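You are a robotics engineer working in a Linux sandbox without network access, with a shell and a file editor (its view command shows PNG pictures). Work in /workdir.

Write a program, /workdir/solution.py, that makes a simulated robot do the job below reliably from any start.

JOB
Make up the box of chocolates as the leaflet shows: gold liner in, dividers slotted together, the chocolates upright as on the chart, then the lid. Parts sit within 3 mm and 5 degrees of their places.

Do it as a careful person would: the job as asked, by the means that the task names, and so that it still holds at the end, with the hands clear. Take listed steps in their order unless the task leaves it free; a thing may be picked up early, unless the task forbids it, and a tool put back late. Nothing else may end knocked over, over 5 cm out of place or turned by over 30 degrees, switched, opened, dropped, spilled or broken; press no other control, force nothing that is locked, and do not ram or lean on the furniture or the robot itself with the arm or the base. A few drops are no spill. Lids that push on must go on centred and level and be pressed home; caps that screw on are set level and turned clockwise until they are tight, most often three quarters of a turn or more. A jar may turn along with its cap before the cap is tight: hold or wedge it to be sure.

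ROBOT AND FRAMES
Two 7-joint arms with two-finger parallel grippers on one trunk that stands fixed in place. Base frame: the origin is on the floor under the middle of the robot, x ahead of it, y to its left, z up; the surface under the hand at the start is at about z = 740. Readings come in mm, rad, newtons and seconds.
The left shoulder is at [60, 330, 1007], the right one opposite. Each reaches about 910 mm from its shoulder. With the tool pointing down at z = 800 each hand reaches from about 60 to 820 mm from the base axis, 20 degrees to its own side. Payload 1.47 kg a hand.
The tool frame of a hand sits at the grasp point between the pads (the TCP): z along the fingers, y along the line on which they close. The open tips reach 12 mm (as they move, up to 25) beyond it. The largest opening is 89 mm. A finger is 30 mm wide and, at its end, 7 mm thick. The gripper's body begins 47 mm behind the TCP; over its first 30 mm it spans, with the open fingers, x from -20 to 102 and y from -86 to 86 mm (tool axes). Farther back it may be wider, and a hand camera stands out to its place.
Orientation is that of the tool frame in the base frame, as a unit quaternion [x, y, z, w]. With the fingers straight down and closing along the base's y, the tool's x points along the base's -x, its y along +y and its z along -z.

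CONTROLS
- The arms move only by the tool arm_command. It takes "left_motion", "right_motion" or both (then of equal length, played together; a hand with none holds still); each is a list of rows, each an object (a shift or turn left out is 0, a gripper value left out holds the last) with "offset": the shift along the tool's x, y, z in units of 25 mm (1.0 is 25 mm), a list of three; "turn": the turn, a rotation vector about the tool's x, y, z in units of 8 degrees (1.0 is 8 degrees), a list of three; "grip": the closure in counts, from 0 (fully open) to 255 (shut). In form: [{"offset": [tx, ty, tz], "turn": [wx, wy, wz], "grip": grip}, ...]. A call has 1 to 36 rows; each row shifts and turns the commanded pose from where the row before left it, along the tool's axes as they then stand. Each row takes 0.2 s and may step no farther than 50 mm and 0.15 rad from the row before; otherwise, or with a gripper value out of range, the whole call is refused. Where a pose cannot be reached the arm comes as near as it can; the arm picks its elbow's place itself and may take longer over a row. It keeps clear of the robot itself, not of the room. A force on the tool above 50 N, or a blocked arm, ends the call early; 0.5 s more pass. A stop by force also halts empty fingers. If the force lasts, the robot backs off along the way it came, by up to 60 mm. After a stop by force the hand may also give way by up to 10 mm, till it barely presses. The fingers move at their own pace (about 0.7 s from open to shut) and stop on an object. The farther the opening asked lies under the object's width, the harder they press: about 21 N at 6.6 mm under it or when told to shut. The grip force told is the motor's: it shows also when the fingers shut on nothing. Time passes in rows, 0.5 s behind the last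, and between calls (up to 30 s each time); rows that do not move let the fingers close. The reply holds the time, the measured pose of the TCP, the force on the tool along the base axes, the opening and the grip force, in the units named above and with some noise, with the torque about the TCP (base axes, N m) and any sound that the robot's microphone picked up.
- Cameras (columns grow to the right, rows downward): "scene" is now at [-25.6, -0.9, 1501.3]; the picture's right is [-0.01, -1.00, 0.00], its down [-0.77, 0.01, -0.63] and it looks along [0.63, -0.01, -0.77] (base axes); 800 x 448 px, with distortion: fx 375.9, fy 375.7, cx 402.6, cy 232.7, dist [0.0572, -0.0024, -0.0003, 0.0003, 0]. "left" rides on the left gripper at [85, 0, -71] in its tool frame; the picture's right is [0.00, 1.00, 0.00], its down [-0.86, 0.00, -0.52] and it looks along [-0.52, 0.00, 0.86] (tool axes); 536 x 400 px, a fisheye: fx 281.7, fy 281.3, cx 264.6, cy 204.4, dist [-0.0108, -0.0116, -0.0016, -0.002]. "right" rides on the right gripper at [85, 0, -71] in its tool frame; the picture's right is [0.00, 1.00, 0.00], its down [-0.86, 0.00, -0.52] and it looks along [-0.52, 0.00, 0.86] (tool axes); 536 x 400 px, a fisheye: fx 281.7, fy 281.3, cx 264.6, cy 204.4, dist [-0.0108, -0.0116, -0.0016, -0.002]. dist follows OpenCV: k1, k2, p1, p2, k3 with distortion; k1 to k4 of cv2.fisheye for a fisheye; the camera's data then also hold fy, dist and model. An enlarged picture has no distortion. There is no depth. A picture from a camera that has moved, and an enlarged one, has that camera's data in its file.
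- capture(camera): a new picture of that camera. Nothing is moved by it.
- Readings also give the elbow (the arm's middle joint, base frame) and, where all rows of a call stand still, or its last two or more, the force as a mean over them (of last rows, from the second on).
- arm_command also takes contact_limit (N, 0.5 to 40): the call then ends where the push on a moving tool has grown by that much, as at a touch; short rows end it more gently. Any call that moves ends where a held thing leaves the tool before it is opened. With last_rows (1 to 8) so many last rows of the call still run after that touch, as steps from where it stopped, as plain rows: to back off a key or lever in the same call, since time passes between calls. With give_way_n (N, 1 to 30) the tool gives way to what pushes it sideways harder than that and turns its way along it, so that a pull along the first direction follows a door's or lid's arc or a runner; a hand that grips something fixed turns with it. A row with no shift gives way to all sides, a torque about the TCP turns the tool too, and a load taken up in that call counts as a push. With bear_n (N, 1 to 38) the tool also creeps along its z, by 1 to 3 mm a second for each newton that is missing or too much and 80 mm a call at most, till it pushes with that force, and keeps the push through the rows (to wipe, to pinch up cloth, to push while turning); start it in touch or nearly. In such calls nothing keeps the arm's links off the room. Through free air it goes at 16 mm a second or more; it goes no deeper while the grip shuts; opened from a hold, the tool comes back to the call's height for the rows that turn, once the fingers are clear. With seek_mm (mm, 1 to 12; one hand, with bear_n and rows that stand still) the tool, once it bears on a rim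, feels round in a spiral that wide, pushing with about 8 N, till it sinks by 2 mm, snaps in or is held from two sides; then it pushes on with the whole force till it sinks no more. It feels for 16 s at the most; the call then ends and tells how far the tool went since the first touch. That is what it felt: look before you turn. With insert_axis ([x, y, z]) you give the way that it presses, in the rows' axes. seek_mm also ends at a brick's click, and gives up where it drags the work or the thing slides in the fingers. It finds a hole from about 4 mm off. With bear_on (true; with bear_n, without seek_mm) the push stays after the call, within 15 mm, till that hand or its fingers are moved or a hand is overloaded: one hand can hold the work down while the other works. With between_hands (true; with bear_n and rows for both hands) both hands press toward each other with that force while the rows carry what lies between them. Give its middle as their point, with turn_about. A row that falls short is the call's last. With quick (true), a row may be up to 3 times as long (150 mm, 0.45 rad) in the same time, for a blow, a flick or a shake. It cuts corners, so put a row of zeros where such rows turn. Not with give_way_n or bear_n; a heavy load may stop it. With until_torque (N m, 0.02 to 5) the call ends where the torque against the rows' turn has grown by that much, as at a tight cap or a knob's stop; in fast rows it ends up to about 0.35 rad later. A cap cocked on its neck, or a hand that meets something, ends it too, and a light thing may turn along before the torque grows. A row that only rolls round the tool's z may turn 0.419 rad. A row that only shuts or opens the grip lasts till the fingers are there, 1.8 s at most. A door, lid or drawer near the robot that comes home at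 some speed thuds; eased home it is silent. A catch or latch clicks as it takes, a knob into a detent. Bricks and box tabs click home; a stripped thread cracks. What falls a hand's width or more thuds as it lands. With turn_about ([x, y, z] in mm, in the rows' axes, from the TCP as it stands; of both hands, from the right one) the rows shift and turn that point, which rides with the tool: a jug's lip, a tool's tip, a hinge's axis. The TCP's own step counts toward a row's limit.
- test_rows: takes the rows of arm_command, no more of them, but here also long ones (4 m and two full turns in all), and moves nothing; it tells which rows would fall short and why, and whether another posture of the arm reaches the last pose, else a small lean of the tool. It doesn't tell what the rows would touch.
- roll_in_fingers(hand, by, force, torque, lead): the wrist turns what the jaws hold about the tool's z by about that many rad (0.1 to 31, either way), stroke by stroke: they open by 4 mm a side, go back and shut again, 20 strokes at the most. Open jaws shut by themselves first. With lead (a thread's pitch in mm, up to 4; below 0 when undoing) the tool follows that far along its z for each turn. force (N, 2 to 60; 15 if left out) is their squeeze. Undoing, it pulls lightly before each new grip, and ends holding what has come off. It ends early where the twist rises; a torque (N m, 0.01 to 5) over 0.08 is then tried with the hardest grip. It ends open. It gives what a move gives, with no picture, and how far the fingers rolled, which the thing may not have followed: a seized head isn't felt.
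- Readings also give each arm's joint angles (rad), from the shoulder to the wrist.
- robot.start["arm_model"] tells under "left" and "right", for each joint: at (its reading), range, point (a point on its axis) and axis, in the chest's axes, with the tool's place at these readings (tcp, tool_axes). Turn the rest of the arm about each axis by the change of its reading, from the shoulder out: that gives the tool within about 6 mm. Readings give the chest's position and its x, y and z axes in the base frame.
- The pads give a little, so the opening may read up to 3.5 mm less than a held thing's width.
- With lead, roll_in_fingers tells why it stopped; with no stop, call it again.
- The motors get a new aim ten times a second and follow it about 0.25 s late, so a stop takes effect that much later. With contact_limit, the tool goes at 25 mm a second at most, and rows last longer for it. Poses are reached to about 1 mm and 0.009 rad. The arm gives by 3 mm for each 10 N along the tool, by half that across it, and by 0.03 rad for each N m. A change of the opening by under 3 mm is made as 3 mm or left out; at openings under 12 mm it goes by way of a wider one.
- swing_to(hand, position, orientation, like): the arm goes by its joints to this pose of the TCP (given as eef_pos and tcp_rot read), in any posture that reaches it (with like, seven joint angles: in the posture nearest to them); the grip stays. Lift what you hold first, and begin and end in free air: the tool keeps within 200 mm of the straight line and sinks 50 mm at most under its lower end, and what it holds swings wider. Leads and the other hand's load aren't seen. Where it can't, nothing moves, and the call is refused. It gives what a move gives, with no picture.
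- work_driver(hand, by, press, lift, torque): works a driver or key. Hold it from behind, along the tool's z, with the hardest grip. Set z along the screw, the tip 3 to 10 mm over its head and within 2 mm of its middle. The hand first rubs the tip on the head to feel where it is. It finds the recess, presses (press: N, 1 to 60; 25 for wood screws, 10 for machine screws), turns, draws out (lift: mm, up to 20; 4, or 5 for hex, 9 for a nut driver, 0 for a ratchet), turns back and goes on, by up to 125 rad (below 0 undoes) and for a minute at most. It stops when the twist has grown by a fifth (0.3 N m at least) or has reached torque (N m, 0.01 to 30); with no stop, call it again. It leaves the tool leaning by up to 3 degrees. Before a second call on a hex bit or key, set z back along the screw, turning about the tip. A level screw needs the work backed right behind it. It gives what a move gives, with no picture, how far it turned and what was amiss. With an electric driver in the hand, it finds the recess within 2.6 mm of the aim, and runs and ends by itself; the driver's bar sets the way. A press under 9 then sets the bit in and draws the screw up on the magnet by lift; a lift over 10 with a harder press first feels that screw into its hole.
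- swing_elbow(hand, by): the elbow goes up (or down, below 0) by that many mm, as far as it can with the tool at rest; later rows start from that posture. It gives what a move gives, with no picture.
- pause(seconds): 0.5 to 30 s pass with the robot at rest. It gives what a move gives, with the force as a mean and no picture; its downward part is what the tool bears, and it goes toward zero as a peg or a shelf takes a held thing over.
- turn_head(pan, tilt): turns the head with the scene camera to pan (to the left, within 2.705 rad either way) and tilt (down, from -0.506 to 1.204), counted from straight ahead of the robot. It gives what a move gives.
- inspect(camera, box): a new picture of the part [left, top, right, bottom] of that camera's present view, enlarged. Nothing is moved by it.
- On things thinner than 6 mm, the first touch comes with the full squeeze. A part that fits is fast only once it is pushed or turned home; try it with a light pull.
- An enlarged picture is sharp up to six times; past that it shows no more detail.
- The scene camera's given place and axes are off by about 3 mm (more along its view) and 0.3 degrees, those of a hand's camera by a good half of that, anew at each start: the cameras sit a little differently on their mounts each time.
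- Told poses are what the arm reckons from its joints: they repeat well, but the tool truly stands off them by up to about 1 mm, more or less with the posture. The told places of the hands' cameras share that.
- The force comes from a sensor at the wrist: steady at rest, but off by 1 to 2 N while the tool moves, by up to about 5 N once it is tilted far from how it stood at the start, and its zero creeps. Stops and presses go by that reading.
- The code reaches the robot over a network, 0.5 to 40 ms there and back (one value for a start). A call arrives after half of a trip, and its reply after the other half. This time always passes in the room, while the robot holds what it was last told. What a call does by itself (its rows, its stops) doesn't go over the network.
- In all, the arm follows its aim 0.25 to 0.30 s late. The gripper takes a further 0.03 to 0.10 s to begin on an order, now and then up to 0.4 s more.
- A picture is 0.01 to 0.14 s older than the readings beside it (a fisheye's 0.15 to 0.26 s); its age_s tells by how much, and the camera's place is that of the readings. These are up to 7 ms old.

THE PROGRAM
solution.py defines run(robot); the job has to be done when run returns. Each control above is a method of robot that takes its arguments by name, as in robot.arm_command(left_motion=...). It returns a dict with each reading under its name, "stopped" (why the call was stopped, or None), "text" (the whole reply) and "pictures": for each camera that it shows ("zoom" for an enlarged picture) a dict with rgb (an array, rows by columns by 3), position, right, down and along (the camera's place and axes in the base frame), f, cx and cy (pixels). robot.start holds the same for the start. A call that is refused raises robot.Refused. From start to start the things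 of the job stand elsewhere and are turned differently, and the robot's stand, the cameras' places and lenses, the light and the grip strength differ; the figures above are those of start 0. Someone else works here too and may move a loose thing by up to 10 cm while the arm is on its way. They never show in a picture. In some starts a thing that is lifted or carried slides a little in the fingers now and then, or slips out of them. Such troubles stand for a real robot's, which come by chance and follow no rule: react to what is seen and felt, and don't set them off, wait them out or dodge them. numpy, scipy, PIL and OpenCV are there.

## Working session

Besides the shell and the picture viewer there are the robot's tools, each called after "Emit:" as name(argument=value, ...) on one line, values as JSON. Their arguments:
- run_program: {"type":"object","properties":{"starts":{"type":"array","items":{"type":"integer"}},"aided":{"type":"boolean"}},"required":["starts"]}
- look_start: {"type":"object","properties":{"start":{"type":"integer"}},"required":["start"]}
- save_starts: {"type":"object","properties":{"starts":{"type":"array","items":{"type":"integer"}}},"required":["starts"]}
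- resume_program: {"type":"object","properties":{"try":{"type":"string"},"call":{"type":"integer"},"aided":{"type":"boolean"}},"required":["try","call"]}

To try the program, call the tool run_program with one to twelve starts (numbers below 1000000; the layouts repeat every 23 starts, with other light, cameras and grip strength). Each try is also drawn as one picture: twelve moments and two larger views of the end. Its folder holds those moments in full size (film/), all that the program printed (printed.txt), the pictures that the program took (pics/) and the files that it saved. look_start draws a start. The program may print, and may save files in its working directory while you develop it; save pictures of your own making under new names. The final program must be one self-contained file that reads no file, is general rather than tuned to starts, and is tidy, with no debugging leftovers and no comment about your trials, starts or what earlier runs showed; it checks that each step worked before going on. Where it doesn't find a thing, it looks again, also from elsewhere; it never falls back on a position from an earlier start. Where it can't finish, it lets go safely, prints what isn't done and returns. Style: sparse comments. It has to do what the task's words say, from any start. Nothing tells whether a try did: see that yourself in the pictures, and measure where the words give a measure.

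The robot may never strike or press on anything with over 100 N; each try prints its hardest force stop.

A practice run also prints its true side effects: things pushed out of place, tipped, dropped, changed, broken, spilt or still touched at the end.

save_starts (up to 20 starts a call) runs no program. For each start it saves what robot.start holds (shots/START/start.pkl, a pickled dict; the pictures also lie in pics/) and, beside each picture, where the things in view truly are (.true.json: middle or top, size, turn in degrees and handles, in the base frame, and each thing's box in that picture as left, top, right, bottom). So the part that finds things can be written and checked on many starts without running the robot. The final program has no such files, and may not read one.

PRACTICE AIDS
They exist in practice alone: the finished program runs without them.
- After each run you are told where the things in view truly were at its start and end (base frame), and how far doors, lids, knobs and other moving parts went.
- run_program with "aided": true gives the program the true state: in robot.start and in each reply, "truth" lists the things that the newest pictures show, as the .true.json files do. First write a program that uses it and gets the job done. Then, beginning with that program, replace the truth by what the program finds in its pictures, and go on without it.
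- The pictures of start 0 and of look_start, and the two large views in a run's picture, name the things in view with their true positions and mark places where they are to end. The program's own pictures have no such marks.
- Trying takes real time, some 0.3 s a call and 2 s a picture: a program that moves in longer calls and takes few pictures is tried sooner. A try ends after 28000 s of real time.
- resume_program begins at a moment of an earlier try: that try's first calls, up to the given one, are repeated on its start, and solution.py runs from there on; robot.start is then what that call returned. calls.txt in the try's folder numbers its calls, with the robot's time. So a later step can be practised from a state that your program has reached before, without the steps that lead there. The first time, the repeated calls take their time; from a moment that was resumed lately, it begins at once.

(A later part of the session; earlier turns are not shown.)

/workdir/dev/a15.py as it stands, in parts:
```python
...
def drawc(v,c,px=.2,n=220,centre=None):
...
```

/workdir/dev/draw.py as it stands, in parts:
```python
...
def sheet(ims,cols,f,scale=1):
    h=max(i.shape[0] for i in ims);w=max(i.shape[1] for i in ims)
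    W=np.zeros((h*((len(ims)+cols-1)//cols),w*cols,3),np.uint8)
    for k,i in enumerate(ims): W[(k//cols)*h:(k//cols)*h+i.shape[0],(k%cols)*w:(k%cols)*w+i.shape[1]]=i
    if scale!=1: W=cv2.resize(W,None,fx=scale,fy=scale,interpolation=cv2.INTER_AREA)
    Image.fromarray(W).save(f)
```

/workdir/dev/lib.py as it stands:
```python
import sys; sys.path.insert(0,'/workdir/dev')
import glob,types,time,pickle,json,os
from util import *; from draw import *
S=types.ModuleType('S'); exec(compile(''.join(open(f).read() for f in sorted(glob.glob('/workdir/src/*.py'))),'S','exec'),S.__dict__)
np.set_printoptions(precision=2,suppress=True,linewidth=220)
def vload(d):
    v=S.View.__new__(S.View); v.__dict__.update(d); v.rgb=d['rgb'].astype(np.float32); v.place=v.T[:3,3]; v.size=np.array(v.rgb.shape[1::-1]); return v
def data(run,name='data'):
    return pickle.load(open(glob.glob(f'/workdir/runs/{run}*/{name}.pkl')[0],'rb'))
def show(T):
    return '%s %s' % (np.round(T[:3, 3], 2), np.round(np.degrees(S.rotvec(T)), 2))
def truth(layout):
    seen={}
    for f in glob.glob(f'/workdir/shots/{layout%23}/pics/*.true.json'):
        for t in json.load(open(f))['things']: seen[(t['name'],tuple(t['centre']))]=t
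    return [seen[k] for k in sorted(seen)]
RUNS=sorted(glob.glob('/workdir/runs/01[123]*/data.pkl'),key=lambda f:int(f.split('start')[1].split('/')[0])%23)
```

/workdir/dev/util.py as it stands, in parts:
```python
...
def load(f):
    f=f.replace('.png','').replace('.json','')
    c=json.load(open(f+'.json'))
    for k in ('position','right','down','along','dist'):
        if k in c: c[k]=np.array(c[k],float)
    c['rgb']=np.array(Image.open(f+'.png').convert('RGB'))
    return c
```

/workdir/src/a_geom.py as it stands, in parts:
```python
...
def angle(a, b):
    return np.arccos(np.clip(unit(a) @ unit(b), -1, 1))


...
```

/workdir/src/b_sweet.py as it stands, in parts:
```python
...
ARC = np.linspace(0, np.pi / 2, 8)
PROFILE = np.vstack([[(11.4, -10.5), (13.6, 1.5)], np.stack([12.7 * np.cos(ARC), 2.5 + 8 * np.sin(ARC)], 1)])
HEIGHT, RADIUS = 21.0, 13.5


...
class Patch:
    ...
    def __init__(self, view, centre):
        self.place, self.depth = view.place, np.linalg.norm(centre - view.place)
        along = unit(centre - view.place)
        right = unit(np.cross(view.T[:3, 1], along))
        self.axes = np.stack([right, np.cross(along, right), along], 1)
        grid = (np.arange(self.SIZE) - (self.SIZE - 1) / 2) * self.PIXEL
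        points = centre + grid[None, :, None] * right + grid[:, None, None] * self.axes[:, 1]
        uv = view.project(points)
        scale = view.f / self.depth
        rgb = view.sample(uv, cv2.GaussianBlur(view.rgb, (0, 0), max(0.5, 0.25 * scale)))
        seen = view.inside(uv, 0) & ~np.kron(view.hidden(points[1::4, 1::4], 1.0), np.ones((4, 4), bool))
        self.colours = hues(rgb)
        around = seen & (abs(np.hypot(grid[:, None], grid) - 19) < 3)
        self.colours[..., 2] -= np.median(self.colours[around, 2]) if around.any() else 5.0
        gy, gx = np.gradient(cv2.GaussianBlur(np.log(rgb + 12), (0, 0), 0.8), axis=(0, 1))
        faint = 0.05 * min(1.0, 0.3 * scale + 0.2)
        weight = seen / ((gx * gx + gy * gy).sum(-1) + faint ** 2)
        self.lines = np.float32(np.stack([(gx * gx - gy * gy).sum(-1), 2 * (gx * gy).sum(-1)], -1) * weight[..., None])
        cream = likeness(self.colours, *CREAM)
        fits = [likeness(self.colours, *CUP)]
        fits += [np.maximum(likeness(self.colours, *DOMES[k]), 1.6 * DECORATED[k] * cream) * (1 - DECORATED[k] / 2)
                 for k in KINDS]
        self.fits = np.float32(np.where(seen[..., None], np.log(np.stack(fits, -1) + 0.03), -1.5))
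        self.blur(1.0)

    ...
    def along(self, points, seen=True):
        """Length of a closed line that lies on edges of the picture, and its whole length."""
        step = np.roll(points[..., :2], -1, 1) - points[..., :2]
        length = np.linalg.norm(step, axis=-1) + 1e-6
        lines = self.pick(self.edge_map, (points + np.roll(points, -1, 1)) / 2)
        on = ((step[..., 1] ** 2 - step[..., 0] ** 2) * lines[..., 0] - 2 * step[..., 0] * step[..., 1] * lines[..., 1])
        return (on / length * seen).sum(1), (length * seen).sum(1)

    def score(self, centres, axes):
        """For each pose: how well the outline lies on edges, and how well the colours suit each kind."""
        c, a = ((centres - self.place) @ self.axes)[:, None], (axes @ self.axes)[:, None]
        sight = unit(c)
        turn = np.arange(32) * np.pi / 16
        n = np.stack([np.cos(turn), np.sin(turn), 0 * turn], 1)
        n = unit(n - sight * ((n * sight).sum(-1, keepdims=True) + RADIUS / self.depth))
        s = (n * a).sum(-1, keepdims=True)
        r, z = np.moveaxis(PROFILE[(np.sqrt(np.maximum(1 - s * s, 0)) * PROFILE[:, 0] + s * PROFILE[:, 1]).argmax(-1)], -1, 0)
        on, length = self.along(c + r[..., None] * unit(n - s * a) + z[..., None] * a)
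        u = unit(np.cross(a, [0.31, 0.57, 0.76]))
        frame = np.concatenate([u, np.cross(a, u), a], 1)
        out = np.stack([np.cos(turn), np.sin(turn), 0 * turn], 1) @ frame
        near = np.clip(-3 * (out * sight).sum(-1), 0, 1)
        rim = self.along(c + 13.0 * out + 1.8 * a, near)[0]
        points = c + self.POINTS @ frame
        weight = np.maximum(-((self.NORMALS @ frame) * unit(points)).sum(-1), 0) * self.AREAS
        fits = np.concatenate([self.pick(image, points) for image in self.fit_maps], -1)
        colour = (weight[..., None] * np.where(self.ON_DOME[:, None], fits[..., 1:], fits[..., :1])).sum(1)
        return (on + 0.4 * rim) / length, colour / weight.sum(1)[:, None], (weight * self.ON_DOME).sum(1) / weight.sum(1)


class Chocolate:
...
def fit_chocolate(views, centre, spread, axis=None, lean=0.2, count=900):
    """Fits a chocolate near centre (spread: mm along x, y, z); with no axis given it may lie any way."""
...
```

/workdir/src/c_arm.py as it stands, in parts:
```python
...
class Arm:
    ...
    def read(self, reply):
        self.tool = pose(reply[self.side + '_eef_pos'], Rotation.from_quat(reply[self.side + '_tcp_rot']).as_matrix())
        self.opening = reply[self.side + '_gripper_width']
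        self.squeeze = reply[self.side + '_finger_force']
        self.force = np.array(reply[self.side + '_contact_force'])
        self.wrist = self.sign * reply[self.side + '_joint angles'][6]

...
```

View /workdir/dev/m1.png

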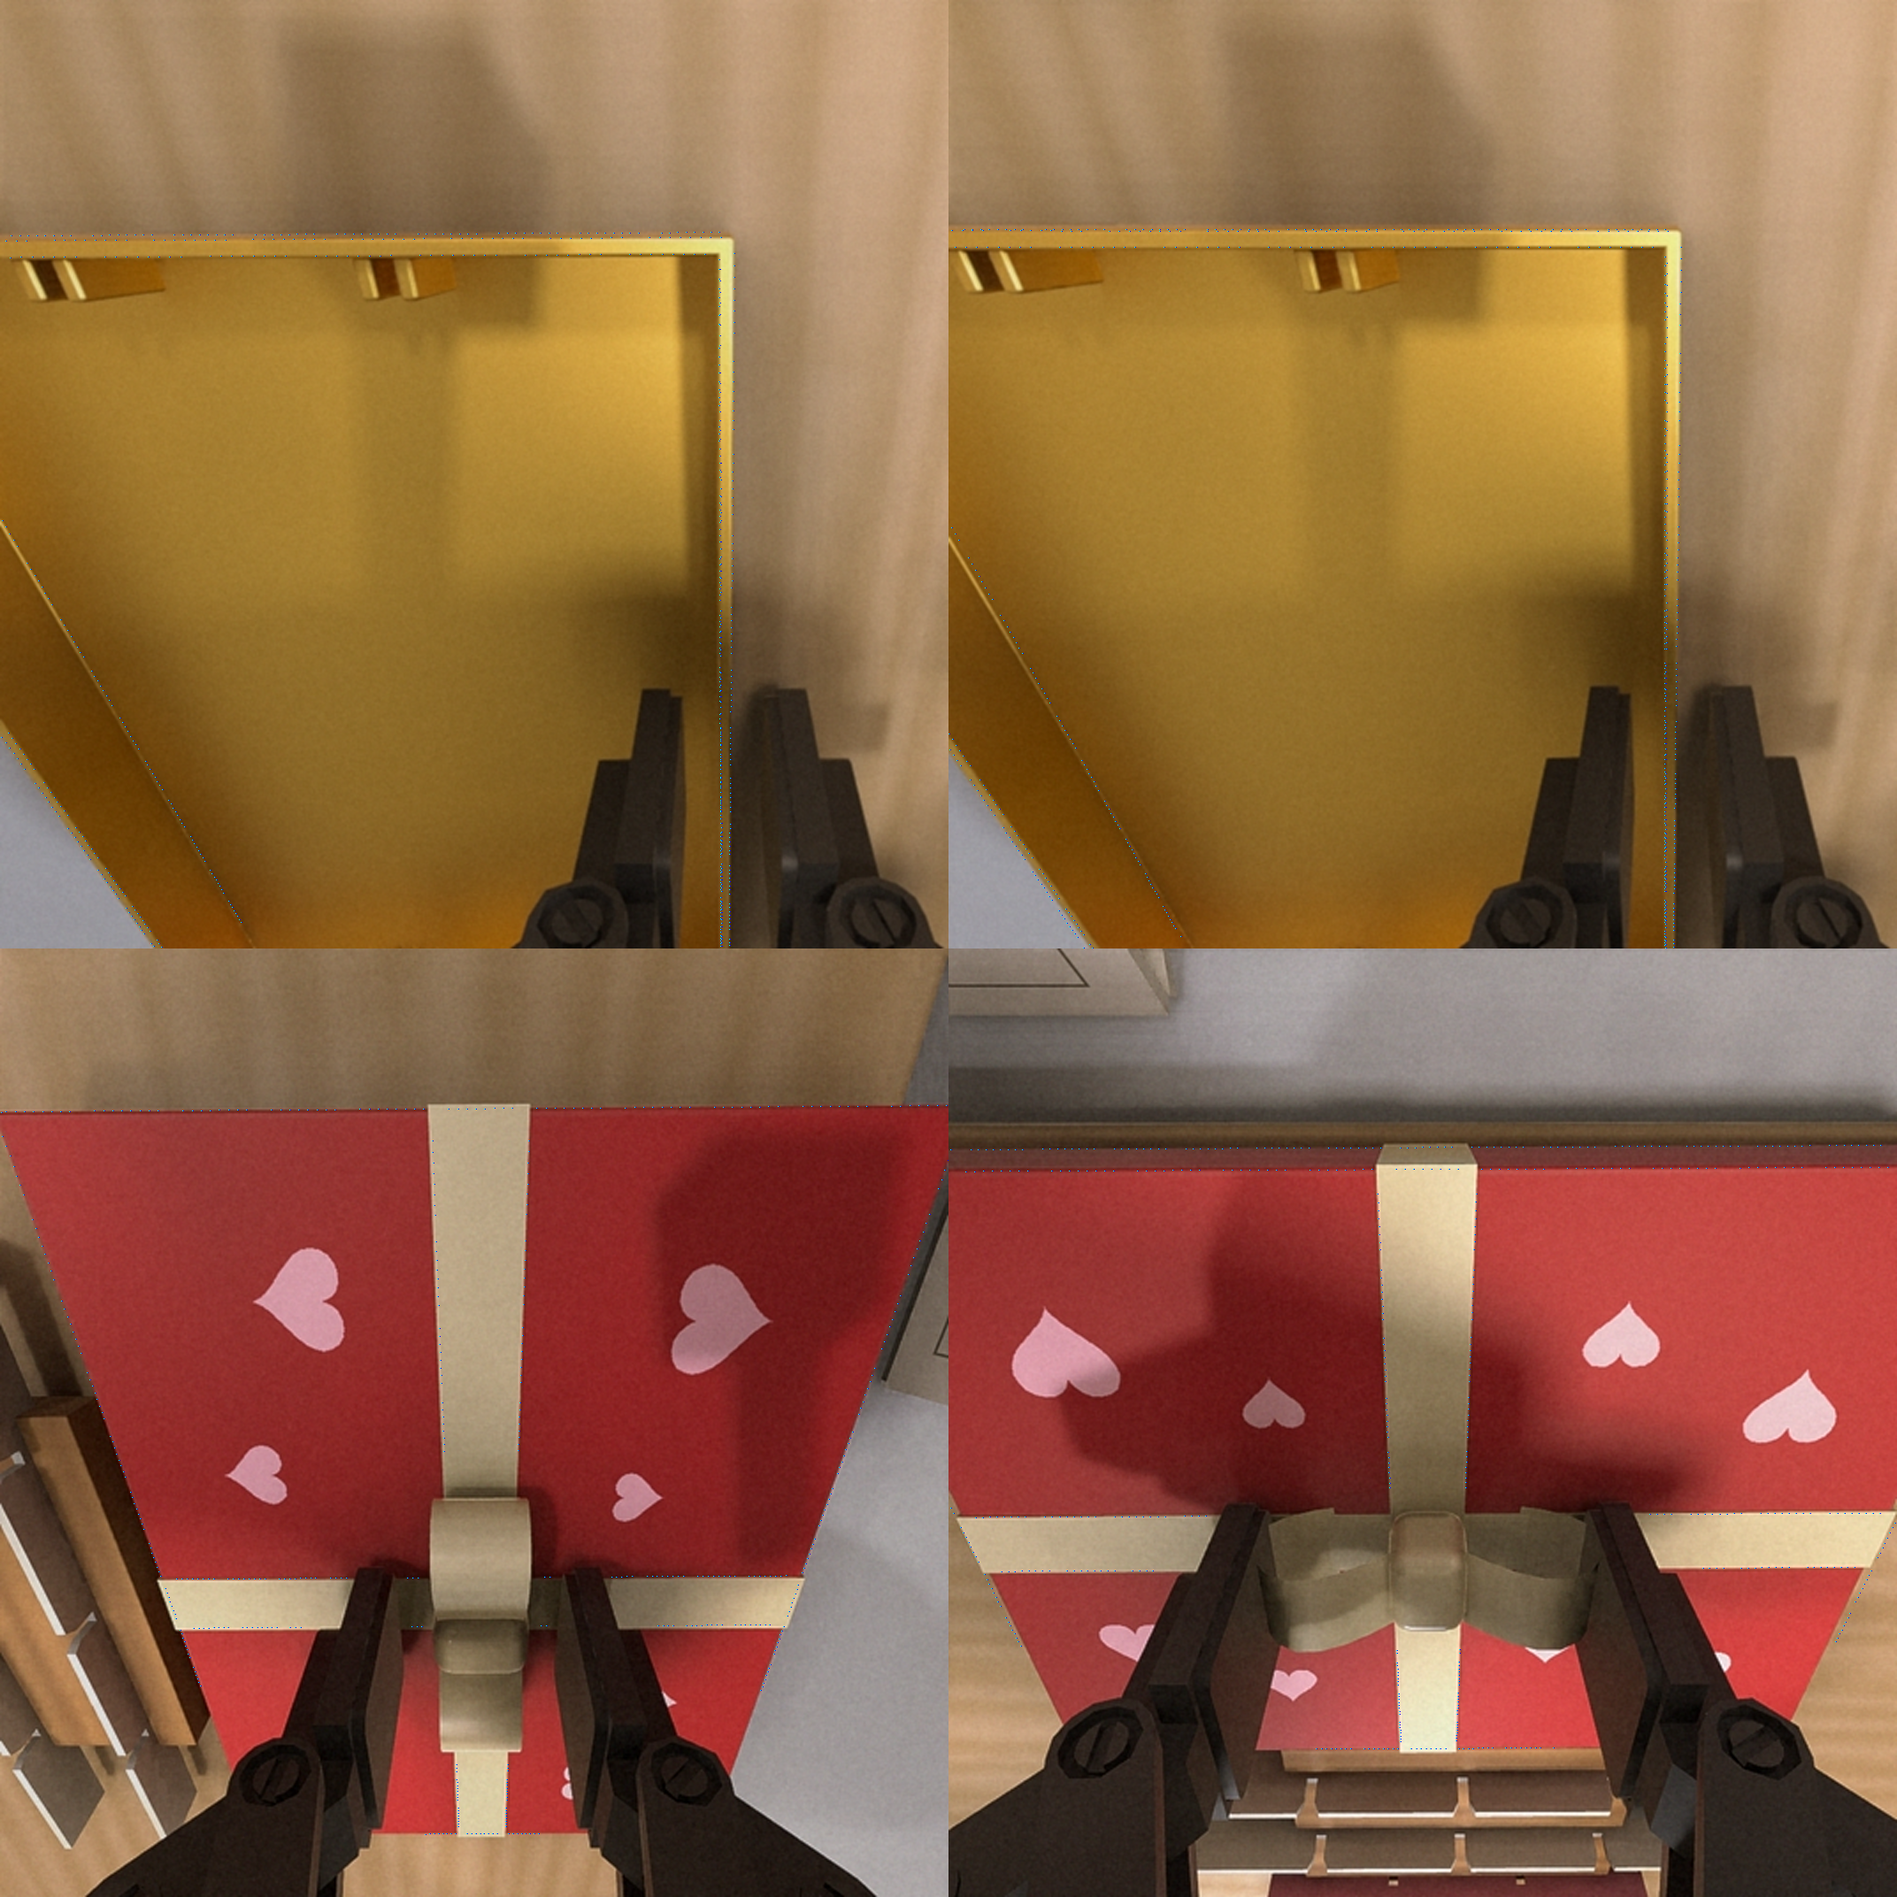

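```bash
cd /workdir/dev
cat > a24.py <<'E'
from a15 import *
allc=[x for f in sorted(glob.glob('/workdir/runs/014*/chocs.pkl')) for x in pickle.load(open(f,'rb'))]
ims=[]
for k,(t,vs) in enumerate(allc):
    if t['tilt']>100 or k in (0,5,8,13,22,31):
        vs=list(map(vload,vs)); c=S.Chocolate(t['centre'])
        print(k,t['name'],t['tilt'],t['centre'],[np.degrees(S.angle(v.place-c.centre,S.Z)).round() for v in vs])
        ims+=[drawc(v,c,.11,400) if t['tilt']==0 else drawc(v,S.Chocolate([0,0,0]),.11,400,c.centre) for v in vs]
sheet(ims,4,'m1.png')
E
python3 a24.py
```

```text
0 dark chocolate 0 [560.0, 325.0, 758.0] [np.float64(0.0), np.float64(34.0)]
4 raspberry chocolate 131 [423.0, 12.0, 753.0] [np.float64(0.0), np.float64(34.0)]
5 strawberry chocolate 0 [569.0, 177.0, 758.0] [np.float64(0.0), np.float64(34.0)]
8 gold foil chocolate 0 [737.0, -116.0, 760.0] [np.float64(7.0), np.float64(22.0)]
13 green tea chocolate 180 [485.0, 275.0, 750.0] [np.float64(1.0), np.float64(33.0)]
22 raspberry chocolate 0 [499.0, 174.0, 750.0] [np.float64(1.0), np.float64(35.0)]
31 green tea chocolate 0 [462.0, 126.0, 750.0] [np.float64(2.0), np.float64(34.0)]
```

View /workdir/dev/m1.png

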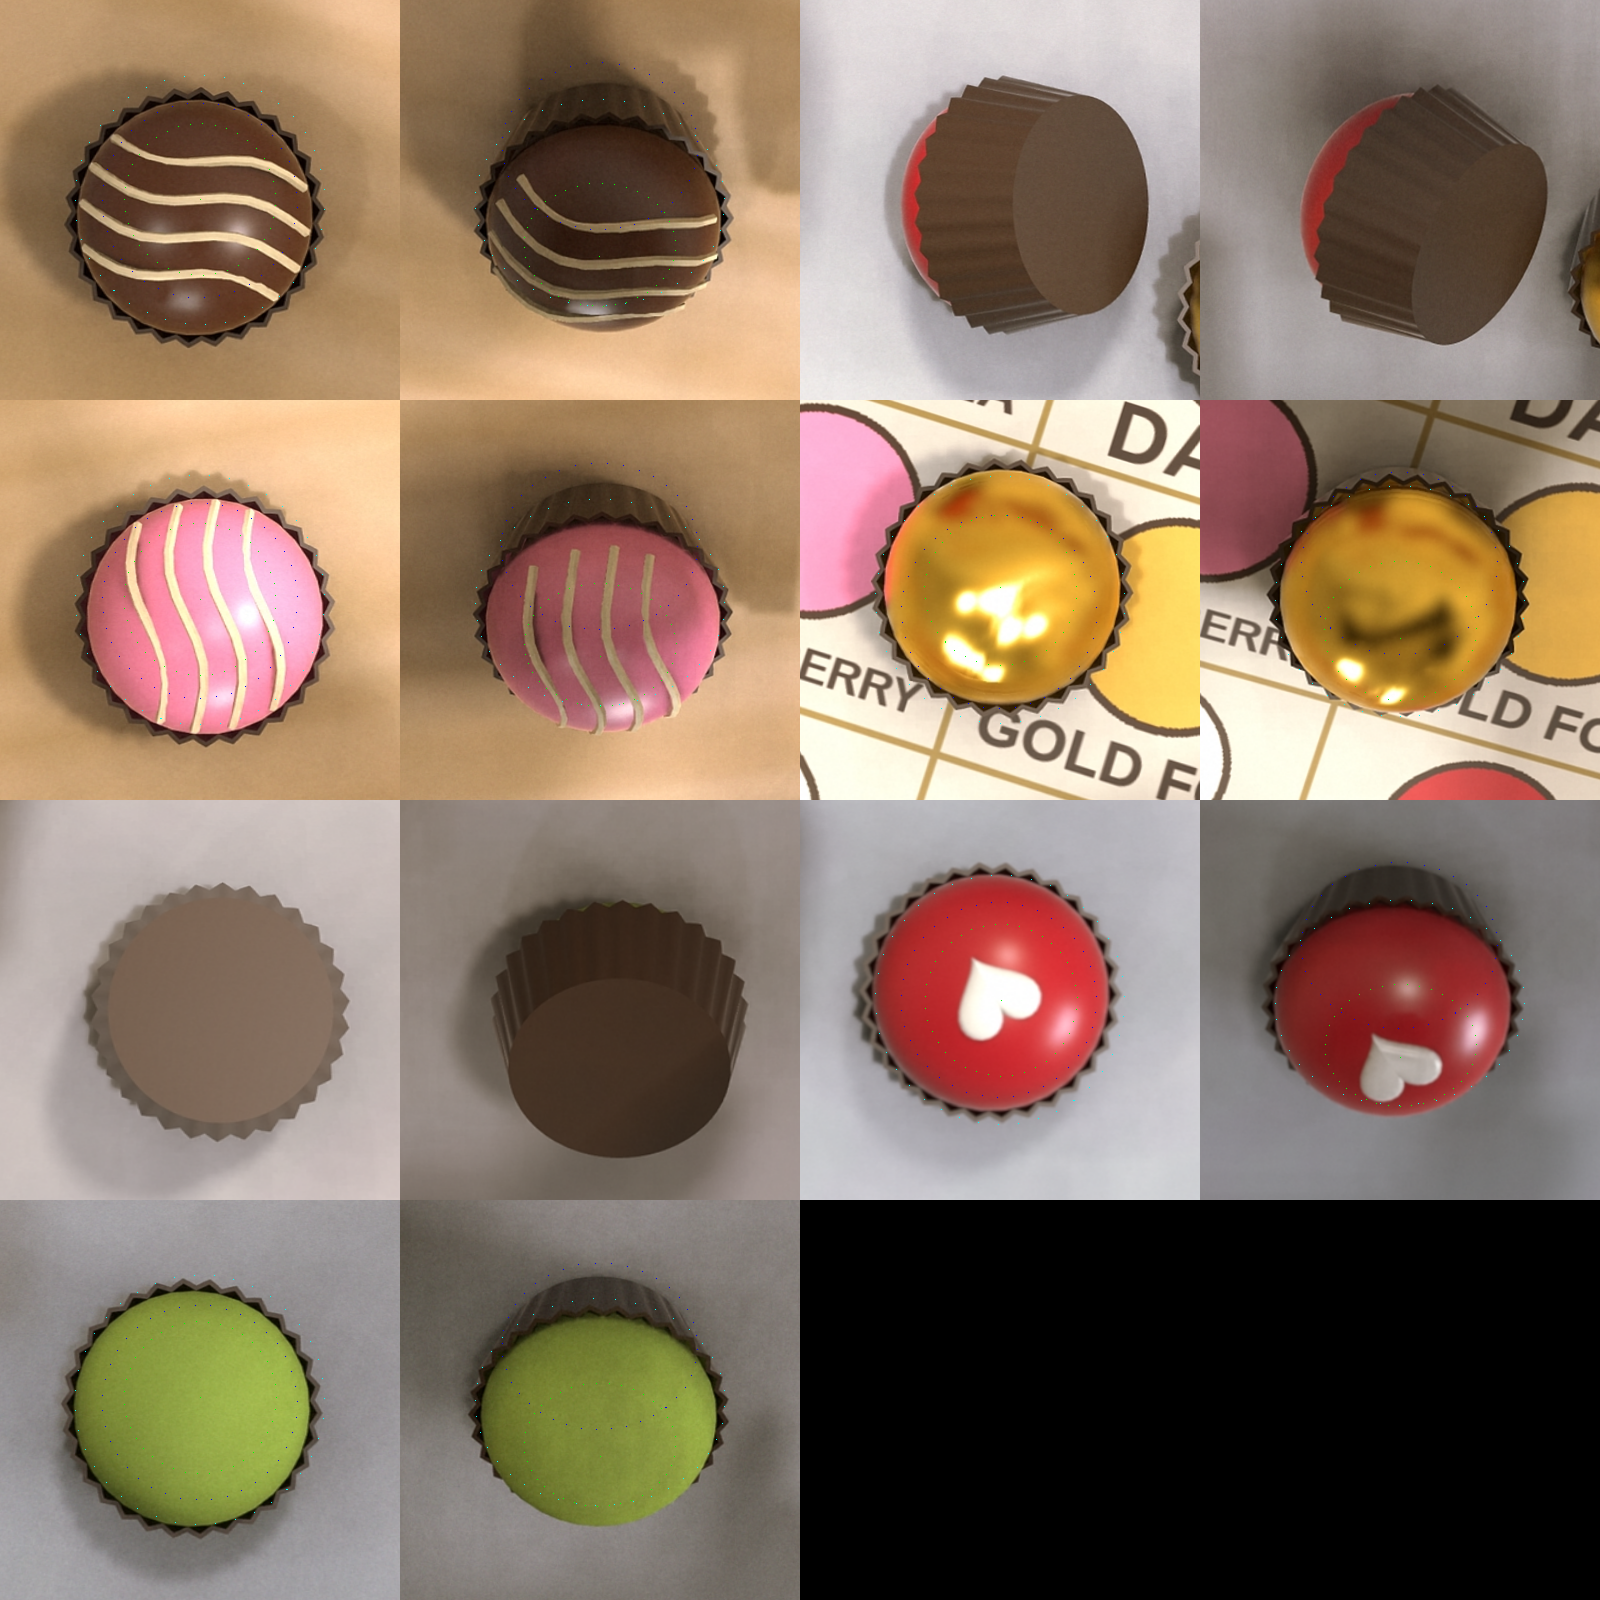

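```bash
cd /workdir && python3 - <<'E'
p='/workdir/src/b_sweet.py'; s=open(p).read()
s=s.replace("PROFILE = np.vstack([[(11.4, -10.5), (13.6, 1.5)], np.stack([12.7 * np.cos(ARC), 2.5 + 8 * np.sin(ARC)], 1)])","PROFILE = np.vstack([[(11.5, -10.5), (13.7, 1.1)], np.stack([12.8 * np.cos(ARC), 2.5 + 7.8 * np.sin(ARC)], 1)])")
s=s.replace("cv2.GaussianBlur(np.log(rgb + 12), (0, 0), 0.8), axis=(0, 1))","cv2.GaussianBlur(np.log(rgb + 12), (0, 0), PRE), axis=(0, 1))")
s=s.replace("faint = 0.05 * min","faint = FAINT * min")
s=s.replace("HEIGHT, RADIUS = 21.0, 13.5","HEIGHT, RADIUS = 21.0, 13.5\nPRE, FAINT, WD, WR, WB = 1.6, 0.03, 0.6, 0.4, 0.2")
s=s.replace('''        rim = self.along(c + 13.0 * out + 1.8 * a, near)[0]
''','''        from_above = np.clip(0.5 - 3 * (a * sight).sum(-1), 0, 1)
        rim = self.along(c + 13.2 * out + 1.3 * a, near)[0]
        base = self.along(c + 11.5 * out - 10.5 * a, near * (1 - from_above))[0]
        dome = (12.8 ** 2 * (n - s * a) + 7.8 ** 2 * s * a) / np.sqrt(12.8 ** 2 * (1 - s * s) + (7.8 * s) ** 2)
        dome = self.along(c + 2.5 * a + dome, from_above * np.clip(1.5 + 5 * s[..., 0], 0, 1) * np.clip(2 - 3 * s[..., 0], 0, 1))[0]
''')
s=s.replace("return (on + 0.4 * rim) / length,","return (on + WR * rim + WD * dome + WB * base) / length,")
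open(p,'w').write(s)
E
cat > dev/a25.py <<'E'
from a15 import *
allc=[x for f in sorted(glob.glob('/workdir/runs/014*/chocs.pkl')) for x in pickle.load(open(f,'rb'))]
def test(which=slice(0,2),verbose=False,**kw):
    S.__dict__.update(kw); rng=np.random.default_rng(0); res=[]; ims=[]
    for k,(t,vs) in enumerate(allc):
        c=np.array(t['centre'],float); vs=list(map(vload,vs))[which]
        f=S.fit_chocolate(vs,c+rng.normal(size=3)*[2.5,2.5,2],[3,3,3])
        e=f.centre-c; dt=np.degrees(f.tilt)-t['tilt']; res.append([*e,dt,f.quality])
        if verbose and (abs(dt)>7 or np.linalg.norm(e)>2.5): print(k,t['name'],t['tilt'],f.kind,e,round(dt,1),round(f.quality,2)); ims+=[drawc(v,f) for v in vs]
    res=np.array(res); print(kw,'med',np.median(res,0),'mad',np.median(abs(res-np.median(res,0)),0),'tilt90',np.percentile(abs(res[:,3]),[80,90,96]).round(1),flush=True)
    if ims: sheet(ims[:32],8,'m1.png')
if __name__=='__main__':
    test(verbose=True)
    test(WD=1.0); test(WD=.6,PRE=2.2,FAINT=.025); test(PRE=1.6,FAINT=.015); test(FAINT=.03,WR=.8)
E
cd dev; time python3 a25.py
```

```text
0 dark chocolate 0 dark [-0.95 -0.54  1.31] 9.3 1.01
1 dark chocolate 0 dark [-2.16 -2.01 -0.21] 7.2 0.88
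2 gold foil chocolate 0 gold foil [-1.53 -1.3   0.43] 13.8 1.17
3 green tea chocolate 0 green tea [-3.19  0.78 -1.38] 15.9 1.29
4 raspberry chocolate 131 dark [-2.84  0.68  1.58] -115.4 1.35
5 strawberry chocolate 0 strawberry [-2.86  0.23 -1.15] 13.8 0.96
6 strawberry chocolate 0 strawberry [ 0.22 -1.35  0.3 ] 9.6 0.98
7 white chocolate 0 white [-0.35 -0.24  2.49] 13.6 1.02
8 gold foil chocolate 0 gold foil [ 0.66 -0.49 -0.33] 8.9 1.17
9 dark chocolate 0 dark [-0.72 -0.96  0.89] 12.5 0.89
10 dark chocolate 0 dark [-1.85 -0.74  2.86] 10.1 0.97
11 gold foil chocolate 0 gold foil [-2.9  -0.44 -1.51] 14.1 1.15
12 gold foil chocolate 8 gold foil [-3.55 -0.16 -3.68] -2.0 1.19
13 green tea chocolate 180 dark [-2.18 -0.5   3.95] -158.7 1.17
14 raspberry chocolate 0 raspberry [-1.45 -0.84  0.58] 12.6 1.05
16 strawberry chocolate 0 strawberry [-0.87 -0.47  2.06] 7.6 0.98
17 white chocolate 0 white [-2.66  0.08 -0.64] 12.4 0.91
18 dark chocolate 0 dark [0.36 0.47 7.09] 12.6 0.42
19 dark chocolate 0 dark [-0.07  0.5   3.91] 3.9 1.0
20 gold foil chocolate 0 gold foil [ 1.76 -0.5   1.58] 13.1 1.1
21 green tea chocolate 0 green tea [1.25 0.79 0.61] 13.0 1.3
22 raspberry chocolate 0 raspberry [ 1.06  0.76 -1.24] 15.0 1.2
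23 strawberry chocolate 0 strawberry [ 1.51 -0.64  1.89] 9.6 0.95
24 strawberry chocolate 0 strawberry [-0.12  1.22  3.18] 7.9 0.99
25 white chocolate 0 white [-0.54 -1.   -0.62] 12.9 1.07
26 gold foil chocolate 0 gold foil [ 1.94 -2.18 -2.92] 13.8 1.18
27 dark chocolate 0 dark [-0.86  1.18  2.08] 5.6 0.94
28 dark chocolate 0 dark [-0.87  1.15  2.92] 3.2 1.0
29 gold foil chocolate 0 gold foil [-0.84  1.    0.42] 12.7 1.23
30 gold foil chocolate 0 gold foil [-2.06  1.53 -1.61] 6.8 1.27
31 green tea chocolate 0 green tea [ 0.08  2.32 -1.45] 14.2 1.42
32 raspberry chocolate 0 raspberry [-2.45  0.24 -2.31] 12.2 1.06
33 strawberry chocolate 29 strawberry [ 0.17 -0.81 -0.12] -13.8 1.0
34 strawberry chocolate 0 strawberry [-1.19 -0.47  0.95] 10.4 1.1
35 white chocolate 0 white [-0.96 -0.17  1.23] 9.2 0.99
36 dark chocolate 0 dark [0.68 0.63 0.45] 9.2 0.92
37 dark chocolate 0 dark [1.48 0.65 3.46] 7.5 1.03
38 gold foil chocolate 0 gold foil [-0.54 -0.96 -1.24] 13.3 1.27
39 gold foil chocolate 0 gold foil [-0.5  -0.37 -1.17] 7.5 1.28
40 green tea chocolate 0 green tea [-0.75  0.35 -2.18] 14.7 1.32
41 raspberry chocolate 0 raspberry [ 0.05 -0.89 -1.88] 14.8 1.11
42 strawberry chocolate 22 strawberry [-0.22 -0.99 -2.79] -6.6 0.88
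43 strawberry chocolate 0 strawberry [-0.32 -0.5  -1.24] 11.8 1.02
44 white chocolate 23 dark [ 2.    0.84 -3.01] -8.2 0.76
45 dark chocolate 0 dark [-0.92  0.51  1.02] 9.6 0.92
47 gold foil chocolate 0 gold foil [-2.98  0.07 -0.94] 17.3 1.22
48 green tea chocolate 0 green tea [-2.99  0.61 -2.48] 15.9 1.28
49 strawberry chocolate 0 strawberry [-0.84 -0.59  0.85] 11.3 1.03
50 strawberry chocolate 0 strawberry [-1.82  1.16 -0.84] 11.5 1.04
51 white chocolate 0 white [-1.98 -1.64 -2.66] 9.0 1.1
53 raspberry chocolate 0 raspberry [-0.64 -1.59 -0.59] 15.4 1.1
{} med [-0.8  -0.3   0.09 10.29  1.05] mad [1.02 0.67 1.33 3.05 0.12] tilt90 [13.9 15.3 17.1]
{'WD': 1.0} med [-0.91 -0.35 -0.38 12.25  1.3 ] mad [1.04 0.6  1.35 2.96 0.15] tilt90 [14.9 15.8 17.2]
{'WD': 0.6, 'PRE': 2.2, 'FAINT': 0.025} med [-0.81 -0.19 -0.25 11.84  1.13] mad [1.1  0.67 1.1  3.23 0.12] tilt90 [15.4 16.  23.3]
{'PRE': 1.6, 'FAINT': 0.015} med [-0.86 -0.24  0.06 10.91  1.12] mad [0.97 0.67 1.53 3.65 0.1 ] tilt90 [14.8 15.6 16.2]
{'FAINT': 0.03, 'WR': 0.8} med [-0.87 -0.43  0.03 10.07  1.14] mad [1.   0.74 1.3  3.07 0.11] tilt90 [13.9 15.  15.6]
real	2m37.623s
user	2m37.359s
sys	0m6.167s
```

View /workdir/dev/m1.png

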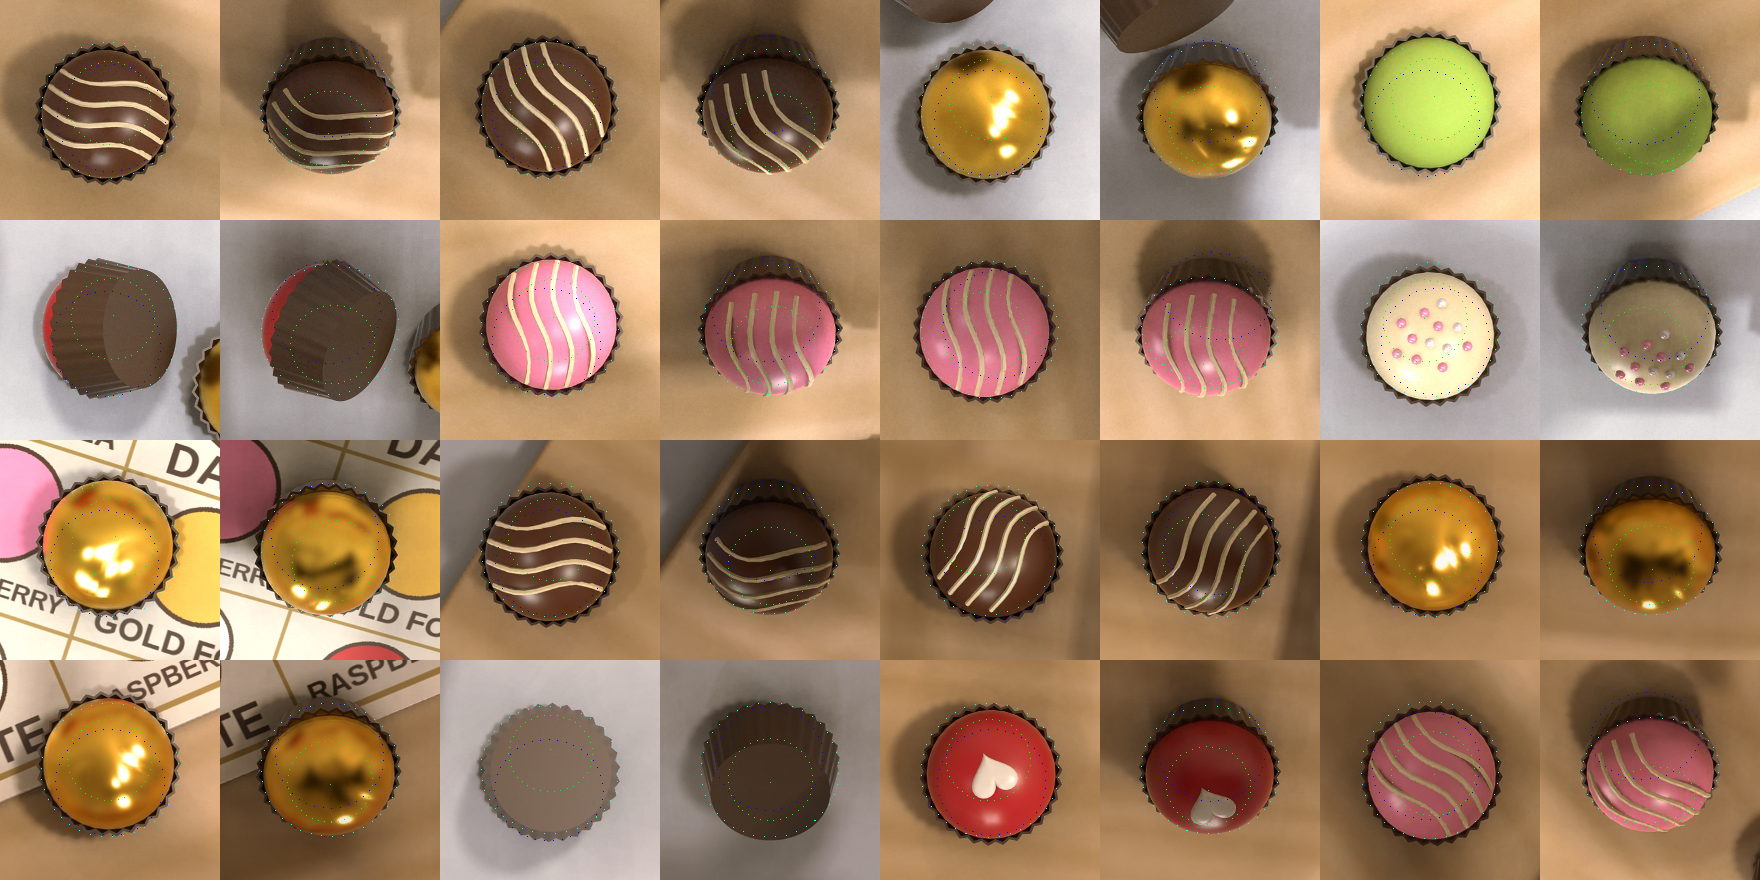

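```bash
cd /workdir && sed -n 1,200p src/b_sweet.py | sed -n 60,110p
```

```text
        gy, gx = np.gradient(cv2.GaussianBlur(np.log(rgb + 12), (0, 0), PRE), axis=(0, 1))
        faint = FAINT * min(1.0, 0.3 * scale + 0.2)
        weight = seen / ((gx * gx + gy * gy).sum(-1) + faint ** 2)
        self.lines = np.float32(np.stack([(gx * gx - gy * gy).sum(-1), 2 * (gx * gy).sum(-1)], -1) * weight[..., None])
        cream = likeness(self.colours, *CREAM)
        fits = [likeness(self.colours, *CUP)]
        fits += [np.maximum(likeness(self.colours, *DOMES[k]), 1.6 * DECORATED[k] * cream) * (1 - DECORATED[k] / 2)
                 for k in KINDS]
        self.fits = np.float32(np.where(seen[..., None], np.log(np.stack(fits, -1) + 0.03), -1.5))
        self.blur(1.0)

    def blur(self, mm):
        size = mm / self.PIXEL
        self.edge_map = cv2.GaussianBlur(self.lines, (0, 0), size) * np.hypot(1, 1.6 * mm)
        self.fit_maps = [cv2.GaussianBlur(self.fits[..., i:i + 4], (0, 0), max(size, 1.5)) for i in (0, 4)]

    def pick(self, image, points):
        uv = np.float32(points[..., :2] / points[..., 2:] * (self.depth / self.PIXEL) + (self.SIZE - 1) / 2)
        return cv2.remap(image, uv, None, cv2.INTER_LINEAR, borderMode=cv2.BORDER_REPLICATE)

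    def along(self, points, seen=True):
        """Length of a closed line that lies on edges of the picture, and its whole length."""
        step = np.roll(points[..., :2], -1, 1) - points[..., :2]
        length = np.linalg.norm(step, axis=-1) + 1e-6
        lines = self.pick(self.edge_map, (points + np.roll(points, -1, 1)) / 2)
        on = ((step[..., 1] ** 2 - step[..., 0] ** 2) * lines[..., 0] - 2 * step[..., 0] * step[..., 1] * lines[..., 1])
        return (on / length * seen).sum(1), (length * seen).sum(1)

    def score(self, centres, axes):
        """For each pose: how well the outline lies on edges, and how well the colours suit each kind."""
        c, a = ((centres - self.place) @ self.axes)[:, None], (axes @ self.axes)[:, None]
        sight = unit(c)
        turn = np.arange(32) * np.pi / 16
        n = np.stack([np.cos(turn), np.sin(turn), 0 * turn], 1)
        n = unit(n - sight * ((n * sight).sum(-1, keepdims=True) + RADIUS / self.depth))
        s = (n * a).sum(-1, keepdims=True)
        r, z = np.moveaxis(PROFILE[(np.sqrt(np.maximum(1 - s * s, 0)) * PROFILE[:, 0] + s * PROFILE[:, 1]).argmax(-1)], -1, 0)
        on, length = self.along(c + r[..., None] * unit(n - s * a) + z[..., None] * a)
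        u = unit(np.cross(a, [0.31, 0.57, 0.76]))
        frame = np.concatenate([u, np.cross(a, u), a], 1)
        out = np.stack([np.cos(turn), np.sin(turn), 0 * turn], 1) @ frame
        near = np.clip(-3 * (out * sight).sum(-1), 0, 1)
        from_above = np.clip(0.5 - 3 * (a * sight).sum(-1), 0, 1)
        rim = self.along(c + 13.2 * out + 1.3 * a, near)[0]
        base = self.along(c + 11.5 * out - 10.5 * a, near * (1 - from_above))[0]
        dome = (12.8 ** 2 * (n - s * a) + 7.8 ** 2 * s * a) / np.sqrt(12.8 ** 2 * (1 - s * s) + (7.8 * s) ** 2)
        dome = self.along(c + 2.5 * a + dome, from_above * np.clip(1.5 + 5 * s[..., 0], 0, 1) * np.clip(2 - 3 * s[..., 0], 0, 1))[0]
        points = c + self.POINTS @ frame
        weight = np.maximum(-((self.NORMALS @ frame) * unit(points)).sum(-1), 0) * self.AREAS
        fits = np.concatenate([self.pick(image, points) for image in self.fit_maps], -1)
        colour = (weight[..., None] * np.where(self.ON_DOME[:, None], fits[..., 1:], fits[..., :1])).sum(1)
```

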